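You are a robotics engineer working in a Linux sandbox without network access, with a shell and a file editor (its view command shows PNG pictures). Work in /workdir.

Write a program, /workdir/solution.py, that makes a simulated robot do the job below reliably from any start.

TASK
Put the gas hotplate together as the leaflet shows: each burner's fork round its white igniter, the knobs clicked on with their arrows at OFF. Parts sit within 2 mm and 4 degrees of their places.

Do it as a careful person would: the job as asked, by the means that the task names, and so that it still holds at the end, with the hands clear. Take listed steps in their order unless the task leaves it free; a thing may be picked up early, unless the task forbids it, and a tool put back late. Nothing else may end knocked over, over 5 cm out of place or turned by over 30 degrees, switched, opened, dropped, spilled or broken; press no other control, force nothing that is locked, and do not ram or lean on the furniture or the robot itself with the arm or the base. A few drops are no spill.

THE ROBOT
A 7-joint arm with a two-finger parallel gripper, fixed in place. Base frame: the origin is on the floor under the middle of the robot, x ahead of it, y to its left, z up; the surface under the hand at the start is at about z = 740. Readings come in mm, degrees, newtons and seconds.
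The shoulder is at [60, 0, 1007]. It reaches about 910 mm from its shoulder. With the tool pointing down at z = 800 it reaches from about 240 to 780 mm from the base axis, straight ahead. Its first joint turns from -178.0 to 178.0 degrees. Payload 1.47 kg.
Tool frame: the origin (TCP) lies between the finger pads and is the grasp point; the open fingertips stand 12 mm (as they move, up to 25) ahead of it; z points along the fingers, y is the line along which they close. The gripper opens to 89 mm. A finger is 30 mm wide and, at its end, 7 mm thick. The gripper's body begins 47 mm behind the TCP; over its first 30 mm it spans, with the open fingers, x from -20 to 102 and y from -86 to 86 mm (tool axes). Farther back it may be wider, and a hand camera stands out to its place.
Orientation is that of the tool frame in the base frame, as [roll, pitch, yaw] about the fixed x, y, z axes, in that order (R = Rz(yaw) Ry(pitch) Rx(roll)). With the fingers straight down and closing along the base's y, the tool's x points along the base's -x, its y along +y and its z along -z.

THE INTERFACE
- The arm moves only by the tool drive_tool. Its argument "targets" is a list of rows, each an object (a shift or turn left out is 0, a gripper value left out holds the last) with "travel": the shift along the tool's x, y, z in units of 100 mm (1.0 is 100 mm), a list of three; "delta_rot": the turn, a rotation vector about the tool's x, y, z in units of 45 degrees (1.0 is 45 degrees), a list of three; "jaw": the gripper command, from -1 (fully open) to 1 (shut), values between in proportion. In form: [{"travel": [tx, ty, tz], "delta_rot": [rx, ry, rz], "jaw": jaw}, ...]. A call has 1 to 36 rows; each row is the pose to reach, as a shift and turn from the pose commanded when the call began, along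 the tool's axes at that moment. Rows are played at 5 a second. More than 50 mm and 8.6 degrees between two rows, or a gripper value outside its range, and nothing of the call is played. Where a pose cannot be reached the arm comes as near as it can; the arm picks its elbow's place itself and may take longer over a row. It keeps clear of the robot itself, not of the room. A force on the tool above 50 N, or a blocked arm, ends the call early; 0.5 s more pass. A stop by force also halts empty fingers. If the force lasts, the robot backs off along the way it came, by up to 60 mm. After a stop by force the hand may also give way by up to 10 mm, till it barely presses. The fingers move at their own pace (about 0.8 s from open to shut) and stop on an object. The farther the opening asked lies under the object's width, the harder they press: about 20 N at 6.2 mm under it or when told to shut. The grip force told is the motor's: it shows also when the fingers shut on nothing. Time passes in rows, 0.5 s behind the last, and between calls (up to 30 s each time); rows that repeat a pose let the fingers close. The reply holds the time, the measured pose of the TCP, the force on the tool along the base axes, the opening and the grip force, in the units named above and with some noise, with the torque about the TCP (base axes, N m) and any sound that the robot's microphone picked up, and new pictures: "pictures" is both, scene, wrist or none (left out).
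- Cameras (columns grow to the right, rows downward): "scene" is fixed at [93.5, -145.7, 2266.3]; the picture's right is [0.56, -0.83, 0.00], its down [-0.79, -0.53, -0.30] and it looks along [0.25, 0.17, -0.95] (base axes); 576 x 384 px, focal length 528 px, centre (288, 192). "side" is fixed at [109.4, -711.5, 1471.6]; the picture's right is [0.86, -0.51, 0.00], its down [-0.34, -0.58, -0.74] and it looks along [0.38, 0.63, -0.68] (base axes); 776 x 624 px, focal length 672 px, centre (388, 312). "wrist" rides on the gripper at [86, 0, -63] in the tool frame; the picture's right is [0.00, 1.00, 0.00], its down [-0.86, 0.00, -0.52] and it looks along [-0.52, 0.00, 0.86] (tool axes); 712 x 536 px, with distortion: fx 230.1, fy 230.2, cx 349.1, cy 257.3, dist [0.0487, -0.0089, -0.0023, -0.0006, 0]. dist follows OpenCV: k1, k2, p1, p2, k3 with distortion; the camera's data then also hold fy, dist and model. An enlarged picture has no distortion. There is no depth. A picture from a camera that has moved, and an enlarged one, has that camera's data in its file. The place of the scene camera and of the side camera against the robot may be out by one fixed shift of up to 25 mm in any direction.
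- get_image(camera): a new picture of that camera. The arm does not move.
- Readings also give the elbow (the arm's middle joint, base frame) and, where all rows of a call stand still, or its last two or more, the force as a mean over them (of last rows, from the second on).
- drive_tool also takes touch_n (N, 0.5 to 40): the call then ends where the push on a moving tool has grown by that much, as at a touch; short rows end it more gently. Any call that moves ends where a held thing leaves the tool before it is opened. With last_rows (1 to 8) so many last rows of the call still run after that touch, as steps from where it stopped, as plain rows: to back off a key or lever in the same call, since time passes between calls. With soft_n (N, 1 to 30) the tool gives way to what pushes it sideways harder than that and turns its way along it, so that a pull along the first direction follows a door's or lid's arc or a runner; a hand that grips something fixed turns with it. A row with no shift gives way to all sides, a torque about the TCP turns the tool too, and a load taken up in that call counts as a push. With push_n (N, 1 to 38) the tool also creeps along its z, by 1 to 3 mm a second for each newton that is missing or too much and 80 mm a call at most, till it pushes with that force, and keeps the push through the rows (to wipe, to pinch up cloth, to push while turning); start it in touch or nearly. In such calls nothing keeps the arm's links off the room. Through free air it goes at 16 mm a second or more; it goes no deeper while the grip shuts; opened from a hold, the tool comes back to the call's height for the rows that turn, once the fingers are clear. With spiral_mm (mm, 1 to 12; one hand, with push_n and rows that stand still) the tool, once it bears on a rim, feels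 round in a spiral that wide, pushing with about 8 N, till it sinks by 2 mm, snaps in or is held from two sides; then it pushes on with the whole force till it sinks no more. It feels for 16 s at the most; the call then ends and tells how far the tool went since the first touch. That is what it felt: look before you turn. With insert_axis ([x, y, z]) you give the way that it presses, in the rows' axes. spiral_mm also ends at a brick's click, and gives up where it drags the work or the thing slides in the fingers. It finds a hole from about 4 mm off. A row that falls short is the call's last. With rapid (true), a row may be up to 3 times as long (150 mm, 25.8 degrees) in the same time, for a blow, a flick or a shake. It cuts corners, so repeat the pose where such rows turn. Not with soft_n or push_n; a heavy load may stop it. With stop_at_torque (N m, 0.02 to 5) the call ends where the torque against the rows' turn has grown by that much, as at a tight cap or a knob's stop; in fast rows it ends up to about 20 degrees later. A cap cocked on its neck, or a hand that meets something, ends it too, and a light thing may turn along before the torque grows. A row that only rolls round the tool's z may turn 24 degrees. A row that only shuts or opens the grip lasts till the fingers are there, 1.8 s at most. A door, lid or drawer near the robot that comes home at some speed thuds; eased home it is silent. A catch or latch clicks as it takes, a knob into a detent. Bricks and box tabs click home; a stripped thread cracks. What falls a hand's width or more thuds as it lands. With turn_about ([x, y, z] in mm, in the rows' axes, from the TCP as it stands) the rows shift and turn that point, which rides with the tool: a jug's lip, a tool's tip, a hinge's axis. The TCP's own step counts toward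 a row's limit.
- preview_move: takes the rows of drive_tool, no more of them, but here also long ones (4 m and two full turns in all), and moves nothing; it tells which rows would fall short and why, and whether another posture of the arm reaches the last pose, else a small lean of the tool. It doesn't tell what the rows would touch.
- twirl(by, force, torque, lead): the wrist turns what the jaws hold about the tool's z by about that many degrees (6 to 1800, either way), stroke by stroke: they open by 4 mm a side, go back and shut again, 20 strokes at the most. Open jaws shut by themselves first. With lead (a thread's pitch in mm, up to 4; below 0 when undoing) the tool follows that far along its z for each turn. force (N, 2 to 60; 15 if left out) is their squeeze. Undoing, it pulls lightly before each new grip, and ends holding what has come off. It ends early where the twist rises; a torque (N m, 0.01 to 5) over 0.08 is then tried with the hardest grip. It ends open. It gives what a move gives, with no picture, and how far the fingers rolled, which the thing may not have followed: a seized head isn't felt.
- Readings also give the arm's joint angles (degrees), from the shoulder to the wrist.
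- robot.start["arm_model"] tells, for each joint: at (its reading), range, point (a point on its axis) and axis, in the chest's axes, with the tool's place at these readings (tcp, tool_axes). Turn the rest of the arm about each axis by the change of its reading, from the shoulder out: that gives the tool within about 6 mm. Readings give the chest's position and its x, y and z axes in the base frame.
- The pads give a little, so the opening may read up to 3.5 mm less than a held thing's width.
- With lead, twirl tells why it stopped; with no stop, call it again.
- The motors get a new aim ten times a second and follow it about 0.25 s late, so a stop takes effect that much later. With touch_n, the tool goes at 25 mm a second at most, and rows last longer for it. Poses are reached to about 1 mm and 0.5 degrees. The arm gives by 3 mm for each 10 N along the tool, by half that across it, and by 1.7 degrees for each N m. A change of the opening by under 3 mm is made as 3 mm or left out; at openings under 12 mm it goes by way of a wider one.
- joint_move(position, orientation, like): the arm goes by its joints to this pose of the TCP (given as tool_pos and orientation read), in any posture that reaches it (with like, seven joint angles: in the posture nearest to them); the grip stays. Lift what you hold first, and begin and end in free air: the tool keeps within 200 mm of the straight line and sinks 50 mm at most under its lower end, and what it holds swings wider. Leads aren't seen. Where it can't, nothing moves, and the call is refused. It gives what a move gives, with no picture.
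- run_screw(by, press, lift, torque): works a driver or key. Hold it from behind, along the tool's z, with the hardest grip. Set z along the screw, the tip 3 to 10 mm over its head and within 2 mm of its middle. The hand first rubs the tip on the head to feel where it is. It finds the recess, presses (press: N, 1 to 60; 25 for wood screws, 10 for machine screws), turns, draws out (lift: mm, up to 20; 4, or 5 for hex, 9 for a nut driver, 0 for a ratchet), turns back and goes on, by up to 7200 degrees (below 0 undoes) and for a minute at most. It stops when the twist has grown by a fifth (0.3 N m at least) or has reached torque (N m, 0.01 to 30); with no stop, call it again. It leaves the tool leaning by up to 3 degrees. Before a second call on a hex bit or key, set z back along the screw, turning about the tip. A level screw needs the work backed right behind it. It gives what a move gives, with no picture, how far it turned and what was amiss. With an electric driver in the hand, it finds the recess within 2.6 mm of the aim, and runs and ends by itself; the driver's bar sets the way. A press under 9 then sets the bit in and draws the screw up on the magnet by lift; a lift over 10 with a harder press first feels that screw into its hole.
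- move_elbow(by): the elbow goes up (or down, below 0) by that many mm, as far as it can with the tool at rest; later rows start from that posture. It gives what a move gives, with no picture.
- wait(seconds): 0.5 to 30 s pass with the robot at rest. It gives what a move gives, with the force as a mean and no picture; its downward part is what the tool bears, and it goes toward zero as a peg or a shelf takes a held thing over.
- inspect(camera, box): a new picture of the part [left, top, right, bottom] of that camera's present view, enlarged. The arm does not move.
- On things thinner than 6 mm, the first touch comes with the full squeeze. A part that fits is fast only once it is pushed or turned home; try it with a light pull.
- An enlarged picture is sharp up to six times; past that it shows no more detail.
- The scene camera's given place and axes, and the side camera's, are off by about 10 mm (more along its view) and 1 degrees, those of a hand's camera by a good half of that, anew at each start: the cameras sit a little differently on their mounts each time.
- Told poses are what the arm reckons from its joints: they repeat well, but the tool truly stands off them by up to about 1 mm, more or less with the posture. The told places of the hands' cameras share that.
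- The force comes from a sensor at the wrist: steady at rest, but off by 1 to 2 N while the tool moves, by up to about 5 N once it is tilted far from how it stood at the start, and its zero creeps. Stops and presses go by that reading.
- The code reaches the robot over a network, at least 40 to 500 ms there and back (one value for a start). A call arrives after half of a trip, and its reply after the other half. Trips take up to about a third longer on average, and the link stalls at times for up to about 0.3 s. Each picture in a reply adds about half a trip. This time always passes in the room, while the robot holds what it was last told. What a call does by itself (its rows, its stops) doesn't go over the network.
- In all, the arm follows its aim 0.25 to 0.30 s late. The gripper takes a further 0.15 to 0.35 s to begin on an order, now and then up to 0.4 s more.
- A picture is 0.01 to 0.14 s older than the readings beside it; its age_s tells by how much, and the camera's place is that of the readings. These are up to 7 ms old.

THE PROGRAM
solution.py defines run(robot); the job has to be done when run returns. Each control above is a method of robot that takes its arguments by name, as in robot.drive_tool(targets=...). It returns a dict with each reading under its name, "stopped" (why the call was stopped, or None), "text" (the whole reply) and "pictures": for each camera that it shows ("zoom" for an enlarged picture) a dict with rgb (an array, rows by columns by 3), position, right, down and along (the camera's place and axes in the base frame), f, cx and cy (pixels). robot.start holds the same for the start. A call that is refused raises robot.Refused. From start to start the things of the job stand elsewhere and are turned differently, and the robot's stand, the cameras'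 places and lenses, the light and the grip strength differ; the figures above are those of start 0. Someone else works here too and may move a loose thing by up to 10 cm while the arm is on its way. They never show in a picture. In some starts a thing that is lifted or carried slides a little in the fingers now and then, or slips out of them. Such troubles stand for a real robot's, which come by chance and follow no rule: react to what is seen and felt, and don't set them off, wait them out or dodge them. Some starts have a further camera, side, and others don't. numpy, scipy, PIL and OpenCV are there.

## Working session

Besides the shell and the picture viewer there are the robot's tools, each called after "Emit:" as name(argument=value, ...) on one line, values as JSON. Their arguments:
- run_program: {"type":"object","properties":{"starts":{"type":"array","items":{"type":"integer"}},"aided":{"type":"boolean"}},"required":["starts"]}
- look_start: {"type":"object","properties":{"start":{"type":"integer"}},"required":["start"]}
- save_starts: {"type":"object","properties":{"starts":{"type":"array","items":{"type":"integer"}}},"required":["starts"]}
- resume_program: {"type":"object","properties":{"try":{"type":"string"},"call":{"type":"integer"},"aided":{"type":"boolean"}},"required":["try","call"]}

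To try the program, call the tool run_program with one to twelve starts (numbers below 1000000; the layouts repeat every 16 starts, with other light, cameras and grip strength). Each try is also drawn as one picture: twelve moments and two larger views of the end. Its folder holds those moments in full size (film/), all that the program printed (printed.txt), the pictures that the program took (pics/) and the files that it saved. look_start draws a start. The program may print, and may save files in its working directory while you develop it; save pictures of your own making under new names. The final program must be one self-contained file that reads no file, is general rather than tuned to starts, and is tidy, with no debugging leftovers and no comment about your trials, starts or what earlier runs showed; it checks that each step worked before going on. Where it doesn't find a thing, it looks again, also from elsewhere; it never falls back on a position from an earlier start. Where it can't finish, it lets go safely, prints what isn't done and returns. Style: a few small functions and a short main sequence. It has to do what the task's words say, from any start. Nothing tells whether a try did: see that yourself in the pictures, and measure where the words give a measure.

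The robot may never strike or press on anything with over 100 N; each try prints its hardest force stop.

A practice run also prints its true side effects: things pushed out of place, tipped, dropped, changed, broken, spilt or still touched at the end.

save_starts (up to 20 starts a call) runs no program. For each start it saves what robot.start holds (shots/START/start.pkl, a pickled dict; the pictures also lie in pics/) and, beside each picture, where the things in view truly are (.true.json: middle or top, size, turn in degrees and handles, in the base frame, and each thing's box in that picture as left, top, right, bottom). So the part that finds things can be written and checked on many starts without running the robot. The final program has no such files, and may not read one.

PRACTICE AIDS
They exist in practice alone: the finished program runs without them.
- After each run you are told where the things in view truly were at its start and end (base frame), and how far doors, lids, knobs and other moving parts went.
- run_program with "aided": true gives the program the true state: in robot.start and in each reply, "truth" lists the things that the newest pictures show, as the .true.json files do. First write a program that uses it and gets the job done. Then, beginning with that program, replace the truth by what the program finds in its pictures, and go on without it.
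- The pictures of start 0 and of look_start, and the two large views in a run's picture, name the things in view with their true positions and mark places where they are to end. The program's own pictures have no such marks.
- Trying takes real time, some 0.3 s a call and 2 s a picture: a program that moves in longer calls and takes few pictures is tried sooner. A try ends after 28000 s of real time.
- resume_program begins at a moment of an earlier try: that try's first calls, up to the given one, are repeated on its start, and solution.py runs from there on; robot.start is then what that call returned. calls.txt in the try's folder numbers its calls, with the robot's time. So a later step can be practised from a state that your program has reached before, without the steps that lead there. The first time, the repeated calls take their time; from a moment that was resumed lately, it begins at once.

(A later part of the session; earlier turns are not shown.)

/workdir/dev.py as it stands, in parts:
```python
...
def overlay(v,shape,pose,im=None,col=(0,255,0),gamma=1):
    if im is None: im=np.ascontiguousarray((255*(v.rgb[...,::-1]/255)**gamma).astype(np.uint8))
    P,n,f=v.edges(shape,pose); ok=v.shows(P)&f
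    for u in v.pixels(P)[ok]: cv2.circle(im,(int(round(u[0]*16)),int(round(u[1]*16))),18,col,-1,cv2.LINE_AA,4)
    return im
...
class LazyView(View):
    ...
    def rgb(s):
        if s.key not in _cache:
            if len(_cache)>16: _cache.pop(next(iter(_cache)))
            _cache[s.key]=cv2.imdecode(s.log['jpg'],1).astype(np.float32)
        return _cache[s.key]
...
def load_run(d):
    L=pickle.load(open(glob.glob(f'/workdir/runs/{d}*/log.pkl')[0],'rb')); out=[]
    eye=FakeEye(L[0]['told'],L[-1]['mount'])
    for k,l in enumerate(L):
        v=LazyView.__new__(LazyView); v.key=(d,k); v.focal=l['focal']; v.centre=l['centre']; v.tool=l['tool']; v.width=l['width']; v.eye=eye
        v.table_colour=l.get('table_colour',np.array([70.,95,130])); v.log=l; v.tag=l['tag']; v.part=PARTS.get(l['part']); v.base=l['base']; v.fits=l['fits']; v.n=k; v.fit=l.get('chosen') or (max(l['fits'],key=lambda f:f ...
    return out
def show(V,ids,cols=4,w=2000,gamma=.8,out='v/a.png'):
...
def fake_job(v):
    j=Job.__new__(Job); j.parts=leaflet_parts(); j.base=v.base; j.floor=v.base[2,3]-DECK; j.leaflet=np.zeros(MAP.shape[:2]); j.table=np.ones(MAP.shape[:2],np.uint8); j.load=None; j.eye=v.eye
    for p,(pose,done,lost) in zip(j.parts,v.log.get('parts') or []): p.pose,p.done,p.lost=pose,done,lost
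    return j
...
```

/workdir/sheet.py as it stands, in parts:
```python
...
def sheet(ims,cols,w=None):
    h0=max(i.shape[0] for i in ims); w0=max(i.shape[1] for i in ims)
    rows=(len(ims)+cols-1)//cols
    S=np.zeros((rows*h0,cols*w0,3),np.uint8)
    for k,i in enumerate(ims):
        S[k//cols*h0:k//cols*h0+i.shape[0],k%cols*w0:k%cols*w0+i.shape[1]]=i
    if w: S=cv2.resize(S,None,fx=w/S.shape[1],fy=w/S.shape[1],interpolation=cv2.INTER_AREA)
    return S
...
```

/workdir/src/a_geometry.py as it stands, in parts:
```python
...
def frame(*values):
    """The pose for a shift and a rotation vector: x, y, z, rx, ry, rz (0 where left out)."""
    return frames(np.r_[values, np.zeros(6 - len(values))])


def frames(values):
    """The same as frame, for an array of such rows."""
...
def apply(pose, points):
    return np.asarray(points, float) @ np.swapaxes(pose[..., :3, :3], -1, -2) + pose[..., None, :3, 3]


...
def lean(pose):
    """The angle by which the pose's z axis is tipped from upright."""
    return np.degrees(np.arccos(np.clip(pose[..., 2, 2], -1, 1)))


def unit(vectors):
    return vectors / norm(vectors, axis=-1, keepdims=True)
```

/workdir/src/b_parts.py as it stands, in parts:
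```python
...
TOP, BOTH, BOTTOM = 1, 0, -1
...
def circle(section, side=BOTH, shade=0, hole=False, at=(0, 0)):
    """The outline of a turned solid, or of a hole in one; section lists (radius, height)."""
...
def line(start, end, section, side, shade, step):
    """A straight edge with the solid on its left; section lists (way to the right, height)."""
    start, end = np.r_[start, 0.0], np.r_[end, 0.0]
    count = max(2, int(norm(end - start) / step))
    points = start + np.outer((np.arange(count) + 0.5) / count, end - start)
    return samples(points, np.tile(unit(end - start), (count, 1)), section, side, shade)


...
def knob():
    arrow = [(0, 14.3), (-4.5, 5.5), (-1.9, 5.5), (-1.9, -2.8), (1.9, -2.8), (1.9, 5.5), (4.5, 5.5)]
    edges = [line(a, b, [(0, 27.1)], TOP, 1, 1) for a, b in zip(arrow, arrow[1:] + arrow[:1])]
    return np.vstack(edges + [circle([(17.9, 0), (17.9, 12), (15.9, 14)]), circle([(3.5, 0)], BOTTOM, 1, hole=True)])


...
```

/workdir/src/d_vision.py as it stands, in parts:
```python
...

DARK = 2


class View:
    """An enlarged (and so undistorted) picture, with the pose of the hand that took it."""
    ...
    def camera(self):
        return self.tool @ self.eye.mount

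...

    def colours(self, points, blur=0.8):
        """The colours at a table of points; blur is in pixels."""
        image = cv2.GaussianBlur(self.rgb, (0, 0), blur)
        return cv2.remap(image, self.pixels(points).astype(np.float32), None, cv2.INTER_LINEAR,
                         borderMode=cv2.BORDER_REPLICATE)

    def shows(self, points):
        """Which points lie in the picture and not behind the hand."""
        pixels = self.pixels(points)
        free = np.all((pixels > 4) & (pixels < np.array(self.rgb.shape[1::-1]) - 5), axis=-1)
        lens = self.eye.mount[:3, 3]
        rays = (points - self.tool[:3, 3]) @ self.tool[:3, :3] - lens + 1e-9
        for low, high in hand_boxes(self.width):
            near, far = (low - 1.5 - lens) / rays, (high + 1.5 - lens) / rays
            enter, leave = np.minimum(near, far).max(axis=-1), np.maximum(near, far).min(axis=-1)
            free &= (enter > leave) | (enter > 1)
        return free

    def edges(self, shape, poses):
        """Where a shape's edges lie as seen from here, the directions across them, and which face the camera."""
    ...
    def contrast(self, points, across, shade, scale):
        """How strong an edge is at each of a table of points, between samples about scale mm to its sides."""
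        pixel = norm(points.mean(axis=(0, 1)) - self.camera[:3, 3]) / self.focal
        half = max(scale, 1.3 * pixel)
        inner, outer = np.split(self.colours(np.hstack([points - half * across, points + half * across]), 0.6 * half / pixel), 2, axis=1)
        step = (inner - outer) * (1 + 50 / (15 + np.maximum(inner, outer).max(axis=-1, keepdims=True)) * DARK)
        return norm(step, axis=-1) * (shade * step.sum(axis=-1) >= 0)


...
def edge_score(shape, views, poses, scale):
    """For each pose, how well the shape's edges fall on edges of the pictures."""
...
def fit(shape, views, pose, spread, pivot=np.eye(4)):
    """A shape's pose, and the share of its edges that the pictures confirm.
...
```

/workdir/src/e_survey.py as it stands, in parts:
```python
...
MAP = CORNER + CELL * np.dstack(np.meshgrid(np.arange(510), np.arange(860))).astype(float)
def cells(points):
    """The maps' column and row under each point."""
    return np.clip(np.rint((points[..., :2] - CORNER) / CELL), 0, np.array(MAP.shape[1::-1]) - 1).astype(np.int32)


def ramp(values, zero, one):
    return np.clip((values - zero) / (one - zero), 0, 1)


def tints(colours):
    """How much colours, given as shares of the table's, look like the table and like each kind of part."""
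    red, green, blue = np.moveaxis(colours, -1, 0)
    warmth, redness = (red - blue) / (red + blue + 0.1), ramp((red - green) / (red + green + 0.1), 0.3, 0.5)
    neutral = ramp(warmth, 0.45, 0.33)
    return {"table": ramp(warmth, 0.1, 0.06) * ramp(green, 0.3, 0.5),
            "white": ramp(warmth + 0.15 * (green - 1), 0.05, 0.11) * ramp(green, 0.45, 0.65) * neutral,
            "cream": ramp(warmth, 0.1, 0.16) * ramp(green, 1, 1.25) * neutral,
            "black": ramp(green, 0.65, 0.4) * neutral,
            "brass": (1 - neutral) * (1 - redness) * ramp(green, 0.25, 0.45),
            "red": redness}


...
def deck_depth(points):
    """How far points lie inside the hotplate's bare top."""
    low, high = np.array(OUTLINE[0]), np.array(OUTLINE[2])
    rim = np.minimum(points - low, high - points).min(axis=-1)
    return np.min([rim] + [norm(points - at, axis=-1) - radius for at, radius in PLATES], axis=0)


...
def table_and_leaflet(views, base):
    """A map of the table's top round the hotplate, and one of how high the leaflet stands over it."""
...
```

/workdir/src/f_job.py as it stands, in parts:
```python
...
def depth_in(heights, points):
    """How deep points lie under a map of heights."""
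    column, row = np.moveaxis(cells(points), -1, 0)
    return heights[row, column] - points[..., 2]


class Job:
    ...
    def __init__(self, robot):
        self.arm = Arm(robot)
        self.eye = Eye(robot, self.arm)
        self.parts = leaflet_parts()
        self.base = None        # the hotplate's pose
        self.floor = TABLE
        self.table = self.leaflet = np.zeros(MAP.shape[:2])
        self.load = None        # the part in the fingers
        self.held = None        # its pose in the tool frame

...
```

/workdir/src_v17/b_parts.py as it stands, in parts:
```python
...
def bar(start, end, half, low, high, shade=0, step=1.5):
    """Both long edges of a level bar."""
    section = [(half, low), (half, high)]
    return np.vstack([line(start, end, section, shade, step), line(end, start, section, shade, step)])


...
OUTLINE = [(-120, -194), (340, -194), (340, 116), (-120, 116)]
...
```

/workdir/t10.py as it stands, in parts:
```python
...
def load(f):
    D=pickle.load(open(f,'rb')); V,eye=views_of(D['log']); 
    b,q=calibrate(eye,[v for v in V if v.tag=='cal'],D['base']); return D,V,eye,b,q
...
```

```bash
cd /workdir && python - <<'E'
p='/workdir/src/d_vision.py'; s=open(p).read()
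s=s.replace('DARK = 2\n\n\n','')
a=s.index('        inner, outer = np.split'); b=s.index('        return norm(step')
s=s[:a]+'''        beside = np.hstack([points - half * across, points + half * across])
        inner, outer = np.split(self.colours(beside, 0.6 * half / pixel), 2, axis=1)
        step = (inner - outer) * (0.8 + 80 / (15 + np.maximum(inner, outer).max(axis=-1, keepdims=True)))
'''+s[b:]
s=s.replace('''    def colours(self, points, blur=0.8):
        """The colours at a table of points; blur is in pixels."""
        image = cv2.GaussianBlur(self.rgb, (0, 0), blur)
        return cv2.remap(image, self.pixels(points).astype(np.float32), None, cv2.INTER_LINEAR,
                         borderMode=cv2.BORDER_REPLICATE)
''','''    def sample(self, image, points, border=cv2.BORDER_CONSTANT):
        """What an image that is laid over the picture holds at a table of points."""
        return cv2.remap(image, self.pixels(points).astype(np.float32), None, cv2.INTER_LINEAR, borderMode=border)

    def colours(self, points, blur=0.8):
        """The colours at a table of points; blur is in pixels."""
        return self.sample(cv2.GaussianBlur(self.rgb, (0, 0), blur), points, cv2.BORDER_REPLICATE)

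    def unhidden(self):
        """An image that is 1 where the picture is not covered by the hand."""
        size = np.array(self.rgb.shape[1::-1])
        pixels = np.dstack(np.meshgrid(*[(np.arange(80) + 0.5) * length / 80 for length in size]))
        rays = np.insert((pixels - self.centre) / self.focal, 2, 1, axis=-1)
        return cv2.resize(np.float32(self.shows(apply(self.camera, 300 * rays))), size)
''')
open(p,'w').write(s)
E
cat > src/g_hunt.py <<'E'
# ---------------------------------------------------------------- hunting for a part that may lie anyhow

def colour_layers(job, part, views):
    """For each picture an image of how much it shows the part's colour, and of where it shows anything."""
    deck = np.mgrid[-100:330:10, -180:110:10, 0:1].reshape(3, -1).T
    deck = apply(job.base, deck[deck_depth(deck[:, :2]) > 10])[None]
    colours = [cv2.GaussianBlur(view.rgb, (0, 0), 0.7) / np.float32(view.table_colour) for view in views]
    layers = [tints(image)[part.colour] for image in colours]
    if part.colour == "white":
        blues = [(image[..., 2] - image[..., 1]) / (image[..., 2] + image[..., 1] + 0.1) for image in colours]
        creams = np.concatenate([view.sample(blue, deck)[view.shows(deck)] for view, blue in zip(views, blues)])
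        if len(creams) > 50:
            layers = [layer * ramp(blue - np.percentile(creams, 40), 0.012, 0.035) for layer, blue in zip(layers, blues)]
    return [np.float32(np.dstack([layer, np.ones_like(layer)]) * view.unhidden()[..., None]) for layer, view in zip(layers, views)]


def likeness(part, poses, views, layers, scale):
    """For each pose, how well the part's colour fills its outline in the pictures, and ends there."""
    random = np.random.default_rng(0)
    outline = random.permutation(part.shape[part.shape[:, 5, 1] == BOTH])[:48]
    face = apply(poses, random.permutation(part.face_points)[:32])
    total = 0
    for view, layer in zip(views, layers):
        pixel = np.median(norm(poses[:, :3, 3] - view.camera[:3, 3], axis=1)) / view.focal
        half = max(scale, 1.3 * pixel)
        layer = cv2.GaussianBlur(layer, (0, 0), 0.5 * half / pixel)
        points, across, _ = view.edges(outline, poses)
        fill, inner, outer = (view.sample(layer, at) for at in (face, points - half * across, points + half * across))
        strength = view.contrast(points, across, 0, half)
        rim = inner[..., 0] * (outer[..., 1] - outer[..., 0] + strength / (strength + 40)) / 2
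        total = total + (fill[..., 0].mean(axis=1) * rim.mean(axis=1)) ** POWER
    return total ** (1 / POWER)
POWER=1.5

def resting(part, poses, heights):
    """Near 1 for poses in which a part neither floats nor sticks in other things."""
    depth = depth_in(heights, apply(poses, part.points[::len(part.points) // 90]))
    floats, sticks = np.maximum(-depth.max(axis=1) - 4, 0), np.mean(np.clip(depth - 3, 0, 15), axis=1)
    return 1 / (1 + (floats / 12) ** 2 + (sticks / 3) ** 2)


def first_guesses(part, views, layers, heights, where, random):
    """Poses that bring some point of a part to where its colour shows. Most lie about flat, either way up."""
    spots = np.c_[MAP[where], heights[where]][random.integers(np.count_nonzero(where), size=(600, 600))]
    spots[..., 2] += random.uniform(size=(600, 600)) ** 2 * (part.radii[1] * 1.5 + 20)
    seen = np.sum([view.sample(layer, spots) for view, layer in zip(views, layers)], axis=0).reshape(-1, 2)
    odds = np.float64(seen[:, 0] / (seen[:, 1] + 1)) ** 4 + 1e-12
    count = 16000
    spots = random.choice(spots.reshape(-1, 3), count, p=odds / odds.sum())
    tips = random.choice([0, 0, 0, 180, 180], count) + random.normal(size=count) * random.choice([2, 25, 60], count)
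    poses = np.tile(np.eye(4), (count, 1, 1))
    angles = np.c_[random.uniform(0, 360, count), tips, random.uniform(0, 360, count)]
    poses[:, :3, :3] = Rotation.from_euler("zxz", angles, degrees=True).as_matrix()
    poses[:, :3, 3] = spots - apply(poses, random.choice(part.face_points, (count, 1)))[:, 0]
    return poses


def distinct(part, poses, scores, count, apart):
    """The best of these poses, with only one for each place and way up."""
    order = np.argsort(-scores)
    places = np.c_[apply(poses[order], [(0, 0, part.face / 2)])[:, 0, :2] / apart, poses[order, :3, 2] * 0.9].round()
    return order[np.sort(np.unique(places, axis=0, return_index=True)[1])[:count]]


def hunt(job, part, views, where):
    """The likeliest poses of a part within a map, best first, by random trials that close in."""
    random, middle = job.random, frame(0, 0, part.face / 2)
    layers, heights = colour_layers(job, part, views), job.heights(2, [part])
    poses = first_guesses(part, views, layers, heights, where, random)
    size = np.sqrt(part.radii[1])
    for step, count in ((1, 300), (0.8, 200), (0.6, 120), (0.5, 80), (0.4, 50), (0.3, 30), (0.2, 20), (0.12, 20), (0, 20)):
        scores = likeness(part, poses, views, layers, max(min(size * step, 4), 1)) * resting(part, poses, heights)
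        best = distinct(part, poses, scores, count, 2 * size)
        if step == 0:
            return poses[best], scores[best]
        moves = random.normal(size=(4000, 6)) * size * step * np.r_[1, 1, 1, [70 / part.radii[1]] * 3]
        moves[:, 5] *= random.choice([1, 8], 4000)
        moves[:len(best)] = 0
        poses = poses[best][np.arange(4000) % len(best)] @ middle @ frames(moves) @ inv(middle)
E
sed -i 's/        self.held = None        # its pose in the tool frame/&\n        self.random = np.random.default_rng(0)/' src/f_job.py
sed -i 's/j.load=None; j.eye=v.eye/j.load=None; j.eye=v.eye; j.random=np.random.default_rng(0)/' dev.py
cat > t23.py <<'E'
from dev import *
import sys,time
from multiprocessing import Pool
cv2.setNumThreads(1)
C=pickle.load(open('cases.pkl','rb'))
H={'drip':7,'large burner body':15.6,'small burner body':14.5,'crown':10.5,'flame ring':8.5,'disc':7,'cap':7,'grate':33.8,'knob':13.6}
def cen(p,P): return apply(P,[(0,-6.05*('body' in p.name),[b for a,b in H.items() if a in p.name][0])])[...,0,:]
@functools.lru_cache(2)
def tab(run):
    V=load_run(run); return table_and_leaflet(V[:5],V[-1].base)
def setup(i):
    c=C[i]; V=load_run(c['run']); views=[V[k] for k in c['wide']]; j=fake_job(views[0]); j.table,j.leaflet=tab(c['run']); part=j.parts[views[0].log['index']]
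    where=np.uint8(j.table); cv2.fillConvexPoly(where,cells(apply(j.base,np.c_[OUTLINE,np.zeros(4)])),1)
    return c,V,views,j,part,where>0
def one(i):
    c,V,views,j,part,where=setup(i); t0=time.time(); t=c['truth']
    P,s=hunt(j,part,views,where); d=norm(cen(part,P)-t['centre'],axis=1); ok=np.flatnonzero(d<part.radii[1]*.3+8)
    k=ok[0] if len(ok) else -1; wrong=np.flatnonzero(d>part.radii[1]*.3+8)
    return i,k,'%d %s tilt %d rank %d d %.0f lean %.0f s %.2f wrong %.2f  %.0fs'%(i,part.name,t['tilt'],k,d[k],lean(P[k]),s[k],s[wrong[0]] if len(wrong) else 0,time.time()-t0),abs(min(lean(P[k]),180-lean(P[k]))-min(t['tilt'],180-t['tilt'])),d[k]
if __name__=='__main__':
    ids=[int(a) for a in sys.argv[1:]] or range(len(C))
    with Pool(2) as p:
        R=p.map(one,ids,chunksize=4)
    for i,k,m,dt,d in R:
        if k!=0 or dt>12 or d>7 or len(sys.argv)>1: print(m)
    print('first',sum(r[1]==0 for r in R),'of',len(R))
E
export OMP_NUM_THREADS=1 OPENBLAS_NUM_THREADS=1; time python t23.py 0 4 8 9 26 27 30 37 46 50 55 59 79 86
```

```text
0 large drip ring tilt 2 rank 0 d 5 lean 7 s 0.89 wrong 0.65  4s
4 small burner body tilt 47 rank -1 d 140 lean 122 s 0.79 wrong 0.89  4s
8 black ring cap tilt 9 rank 0 d 4 lean 172 s 1.54 wrong 1.23  3s
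9 small burner disc tilt 0 rank -1 d 355 lean 40 s 1.19 wrong 1.25  3s
26 black ring cap tilt 45 rank 0 d 2 lean 45 s 1.37 wrong 0.77  4s
27 small burner disc tilt 74 rank -1 d 317 lean 140 s 1.09 wrong 1.16  3s
30 red gas knob tilt 125 rank 0 d 4 lean 125 s 1.36 wrong 0.00  3s
37 small burner body tilt 0 rank 0 d 6 lean 172 s 1.20 wrong 0.72  3s
46 black ring cap tilt 40 rank 0 d 3 lean 40 s 1.83 wrong 1.10  3s
50 red gas knob tilt 90 rank 0 d 5 lean 120 s 0.82 wrong 0.00  3s
55 large burner body tilt 180 rank -1 d 319 lean 45 s 0.66 wrong 0.75  3s
59 large flame ring tilt 64 rank 0 d 8 lean 106 s 0.57 wrong 0.39  3s
79 large drip ring tilt 23 rank -1 d 686 lean 7 s 0.43 wrong 0.58  3s
86 red gas knob tilt 0 rank 0 d 5 lean 39 s 1.20 wrong 0.00  3s
first 9 of 14
real	0m28.435s
user	0m46.692s
sys	0m2.684s
```

```bash
cd /workdir && cat > t24.py <<'E'
from t23 import *
ims=[]
for i in map(int,sys.argv[1:]):
    c,V,views,j,part,where=setup(i); t=c['truth']; P,s=hunt(j,part,views,where); L=colour_layers(j,part,views)
    for n in (0,1,2):
        v=views[n]; im=np.ascontiguousarray(v.rgb[...,::-1].astype(np.uint8))
        if n==1: im=np.ascontiguousarray((im*.35+L[n][...,:1]*165).astype(np.uint8))
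        for k,col in zip((2,1,0),((255,0,0),(0,255,255),(0,255,0))): overlay(v,part.shape,P[k],im,col)
        u=v.pixels(np.array([t['centre']]))[0]; cv2.drawMarker(im,tuple(int(x) for x in u),(255,0,255),0,14,2)
        ims.append(txt(im,'%d %s %s'%(i,part.name,s[:3])))
cv2.imwrite('v/a.png',sheet(ims,3,1650))
E
export OMP_NUM_THREADS=1 OPENBLAS_NUM_THREADS=1; python t24.py 4 9 27 55 79
```

```text
(no output)
```

View /workdir/v/a.png

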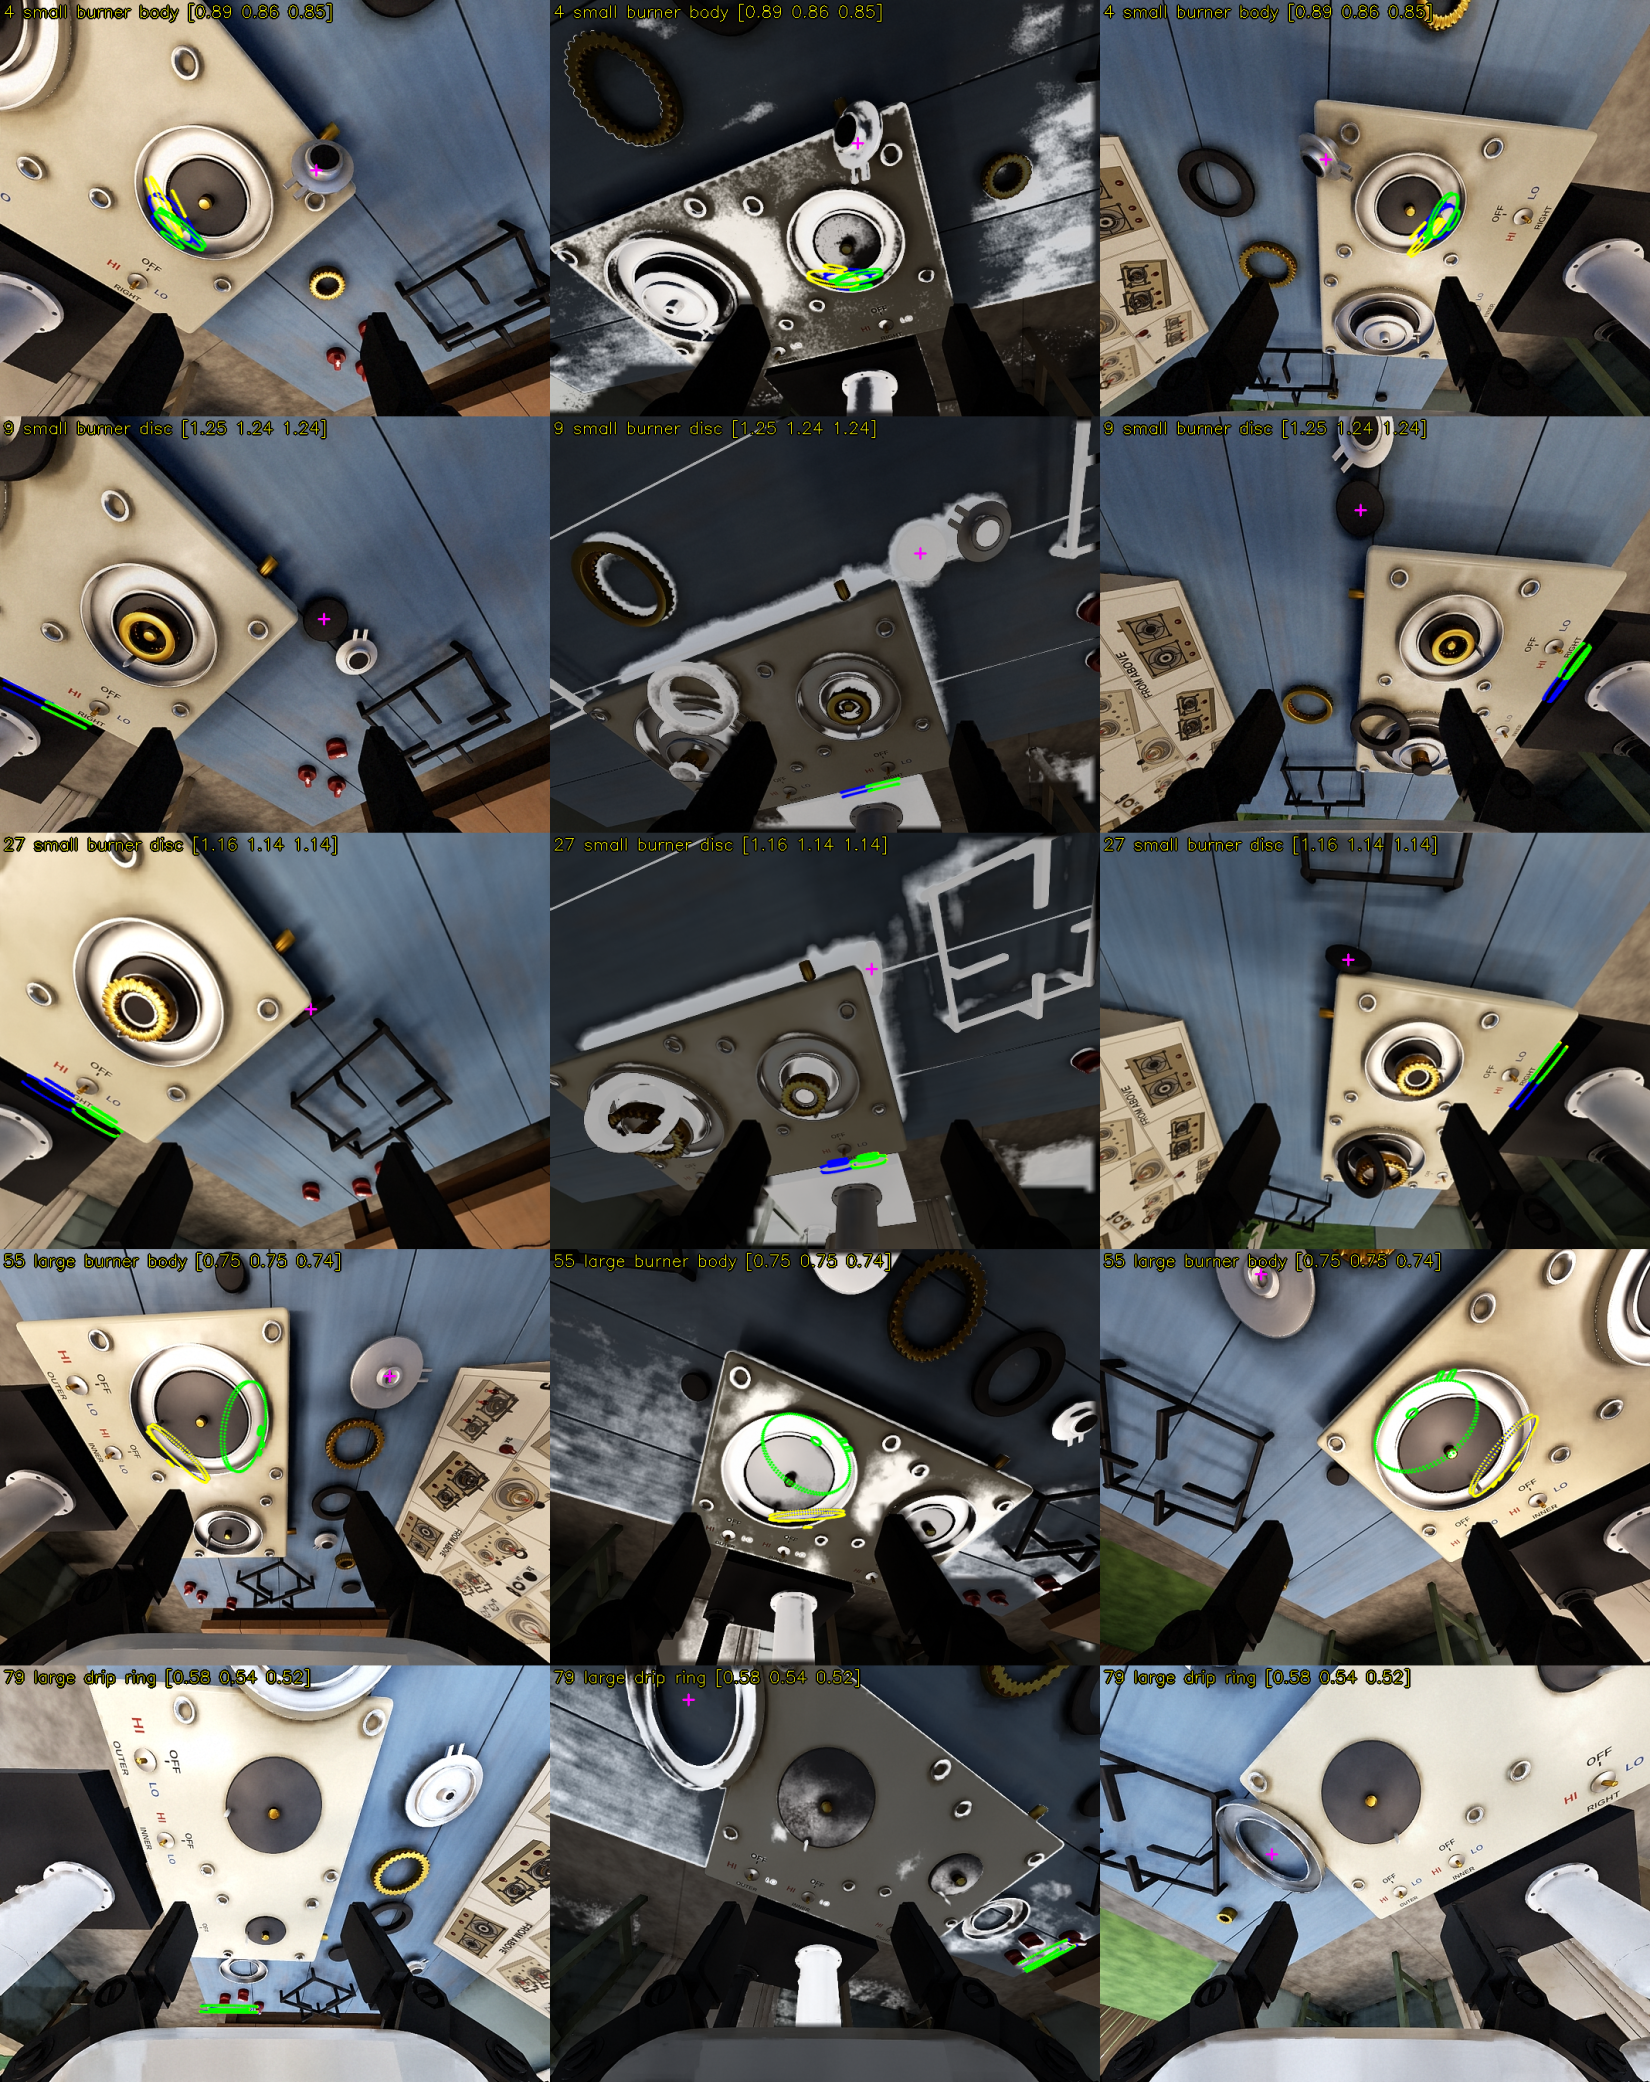

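```bash
cd /workdir && python - <<'E'
p='src/e_survey.py'; s=open(p).read()
s=s.replace('"black": ramp(green, 0.65, 0.4) * neutral','"black": ramp(green + 0.27 * ramp(warmth, 0.12, 0.02), 0.65, 0.4) * neutral')
open(p,'w').write(s)
p='src/g_hunt.py'; s=open(p).read()
a=s.index('def colour_layers'); b=s.index('def resting')
s=s[:a]+'''def colour_layers(job, part, views):
    """For each picture an image of two layers: where the part's colour shows, and where anything can show.

    The colour counts less on other things that are known to have it."""
    deck = np.mgrid[-120:340:3, -194:116:3, 0:1].reshape(3, -1).T
    deck, depth = apply(job.base, deck), deck_depth(deck[:, :2])
    known = [deck[depth < (-1 if part.colour == "black" else -99)]]
    known += [apply(other.pose, other.points) for other in job.parts
              if other.colour == part.colour and other is not part and not other.lost]
    layers = []
    for view in views:
        colours = cv2.GaussianBlur(view.rgb, (0, 0), 0.7) / np.float32(view.table_colour)
        layer = tints(colours)[part.colour] * (1 - KNOWN * view.covered(np.vstack(known)))
        bare = deck[None, depth > 10][:, ::9]
        if part.colour == "white" and view.shows(bare).sum() > 50:
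            blueness = (colours[..., 2] - colours[..., 1]) / (colours[..., 2] + colours[..., 1] + 0.1)
            layer *= ramp(blueness - np.percentile(view.sample(blueness, bare)[view.shows(bare)], 40), 0.012, 0.035)
        layers.append(np.float32(np.dstack([layer, np.ones_like(layer)]) * view.unhidden()[..., None]))
    return layers


def likeness(part, poses, views, layers, scale):
    """For each pose, how well the part's colour fills its outline in the pictures, and ends there all round."""
    random = np.random.default_rng(0)
    outline = random.permutation(part.shape[part.shape[:, 5, 1] == BOTH])[:48]
    outline = outline[np.argsort(np.arctan2(outline[:, 0, 0], outline[:, 0, 1]))]
    face = apply(poses, random.permutation(part.face_points)[:32])
    total = 0
    for view, layer in zip(views, layers):
        rays = poses[:, :3, 3] - view.camera[:3, 3]
        pixel = np.median(norm(rays, axis=1)) / view.focal
        half = max(scale, 1.3 * pixel)
        layer = cv2.GaussianBlur(layer, (0, 0), 0.5 * half / pixel)
        points, across, _ = view.edges(outline, poses)
        fill, inner, outer = (view.sample(layer, at) for at in (face, points - half * across, points + half * across))
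        strength = view.contrast(points, across, 0, half)
        edge = strength / (strength + 40)
        rim = np.sqrt(inner[..., 0] * edge) * np.maximum(outer[..., 1] - outer[..., 0], edge * outer[..., 1])
        all_round = np.prod(rim.reshape(len(poses), 6, -1).mean(axis=2) + FLOOR, axis=1) ** (1 / 6) - FLOOR
        breadth = np.minimum(abs(np.sum(unit(rays) * poses[:, :3, 2], axis=1)) + part.face / part.radii[1] / 2, 1)
        total = total + (np.sqrt(fill[..., 0].mean(axis=1) * breadth) * np.maximum(all_round, 0)) ** POWER
    return total ** (1 / POWER)
POWER=1.5; KNOWN=.6; FLOOR=.1

'''+s[b:]
s=s.replace('known = [deck[depth < (-1 if part.colour == "black" else -99)]]','known = [deck[depth < (-1 if part.colour == "black" else -99)]]')
open(p,'w').write(s)
p='src/d_vision.py'; s=open(p).read()
s=s.replace('''    def shows(self, points):''','''    def covered(self, points):
        """An image that is 1 where a cloud of points, some 3 mm apart, covers the picture."""
        image = np.zeros(self.rgb.shape[:2], np.float32)
        radii = 2.5 * self.focal / norm(points - self.camera[:3, 3], axis=1)
        for column, row, radius in np.c_[np.clip(self.pixels(points), -999, 9999), radii].round().astype(int).tolist():
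            cv2.circle(image, (column, row), radius, 1, -1)
        return image

    def shows(self, points):''')
open(p,'w').write(s)
E
sed -i 's/circle(\[(3.5, 0)\], BOTTOM, 1, hole=True)/&/' src/b_parts.py
export OMP_NUM_THREADS=1 OPENBLAS_NUM_THREADS=1; time python t23.py
```

```text
4 small burner body tilt 47 rank 0 d 10 lean 30 s 0.58 wrong 0.00  3s
7 inner burner disc tilt 0 rank 0 d 4 lean 164 s 1.67 wrong 0.00  3s
10 small burner disc tilt 0 rank -1 d 251 lean 28 s 0.62 wrong 0.67  3s
15 red gas knob tilt 0 rank 0 d 5 lean 33 s 1.12 wrong 0.00  3s
16 red gas knob tilt 5 rank 0 d 5 lean 32 s 1.32 wrong 0.00  3s
17 red gas knob tilt 0 rank 0 d 11 lean 151 s 1.17 wrong 0.00  3s
25 inner burner disc tilt 0 rank 0 d 1 lean 17 s 0.61 wrong 0.59  3s
27 small burner disc tilt 74 rank -1 d 341 lean 164 s 0.63 wrong 0.67  3s
31 red gas knob tilt 0 rank 0 d 5 lean 38 s 1.41 wrong 0.00  3s
32 red gas knob tilt 6 rank 0 d 9 lean 145 s 1.05 wrong 0.00  3s
35 small drip ring tilt 0 rank -1 d 428 lean 170 s 0.34 wrong 0.37  3s
38 small burner body tilt 47 rank -1 d 499 lean 147 s 0.62 wrong 0.67  3s
42 small flame ring tilt 0 rank 0 d 6 lean 14 s 0.98 wrong 0.72  3s
50 red gas knob tilt 90 rank 0 d 6 lean 119 s 0.84 wrong 0.00  3s
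51 red gas knob tilt 90 rank -1 d 244 lean 127 s 0.97 wrong 1.15  3s
52 red gas knob tilt 0 rank 0 d 4 lean 23 s 1.01 wrong 0.00  3s
55 large burner body tilt 180 rank -1 d 263 lean 123 s 0.65 wrong 0.70  3s
63 black ring cap tilt 0 rank 0 d 22 lean 29 s 0.67 wrong 0.61  3s
68 red gas knob tilt 0 rank 0 d 3 lean 19 s 1.30 wrong 0.00  3s
69 red gas knob tilt 6 rank 0 d 4 lean 28 s 1.31 wrong 0.00  3s
72 inner burner disc tilt 0 rank 0 d 3 lean 163 s 1.57 wrong 0.00  3s
79 large drip ring tilt 23 rank -1 d 660 lean 173 s 0.27 wrong 0.30  3s
84 small burner body tilt 24 rank -1 d 190 lean 97 s 0.49 wrong 0.57  3s
85 inner flame crown tilt 0 rank 0 d 5 lean 17 s 1.35 wrong 0.74  3s
86 red gas knob tilt 0 rank 0 d 5 lean 37 s 1.37 wrong 0.00  3s
87 red gas knob tilt 0 rank 0 d 3 lean 30 s 1.31 wrong 0.00  3s
88 small burner disc tilt 0 rank 0 d 1 lean 14 s 0.83 wrong 0.65  3s
91 red gas knob tilt 0 rank 0 d 2 lean 16 s 1.45 wrong 0.00  3s
first 85 of 93
real	2m20.718s
user	4m21.173s
sys	0m8.391s
```

```bash
cd /workdir && cat > t25.py <<'E'
from t23 import *
# knob ridge measurement from close upright views
ims=[]
for i in (67,83):
    c=C[i]; V=load_run(c['run']); views=[V[k] for k in c['close']]; pose=views[-1].fit['pose']; 
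    for name,mk,rs in (('half',lambda r:bar((0,-12),(0,12),r,15,26,0,1),np.arange(4,8,.2)),('top',lambda r:bar((0,-12),(0,12),r,27,27,0,1),np.arange(3,8,.2)),
        ('len',lambda r:np.vstack([line((-4,-r),(4,-r),[(0,15),(0,26)],0,0,.5),line((4,r),(-4,r),[(0,15),(0,26)],0,0,.5)]),np.arange(14,20,.2))):
        sc=np.array([edge_score(mk(r),views,pose[None],.3)[0]/len(mk(r))/3 for r in rs]); print(name,[(round(float(rs[k]),1),round(float(sc[k]),2)) for k in range(1,len(rs)-1) if sc[k]>=sc[k-1] and sc[k]>sc[k+1]])
    sh=np.vstack([knob(),bar((0,-16),(0,16),6,15,26,0,2),bar((-5,0),(5,0),17,15,26,0,2)])
    ims+=[overlay(v,sh,pose)[100:440,180:530] for v in views]
cv2.imwrite('v/a.png',sheet(ims,6,2100))
E
python t25.py
```

```text
half [(4.2, 0.37), (5.6, 0.59), (6.6, 0.32)]
top [(3.2, 0.53), (4.2, 0.54), (4.8, 0.5), (5.4, 0.46), (6.6, 0.33), (7.6, 0.21)]
len [(14.4, 0.47), (15.0, 0.43), (16.2, 0.64), (18.2, 0.28), (18.6, 0.29), (19.4, 0.24)]
half [(5.6, 0.54)]
top [(3.8, 0.44), (5.2, 0.5)]
len [(14.2, 0.39), (14.6, 0.39), (15.2, 0.43), (16.6, 0.67), (18.6, 0.27)]
```

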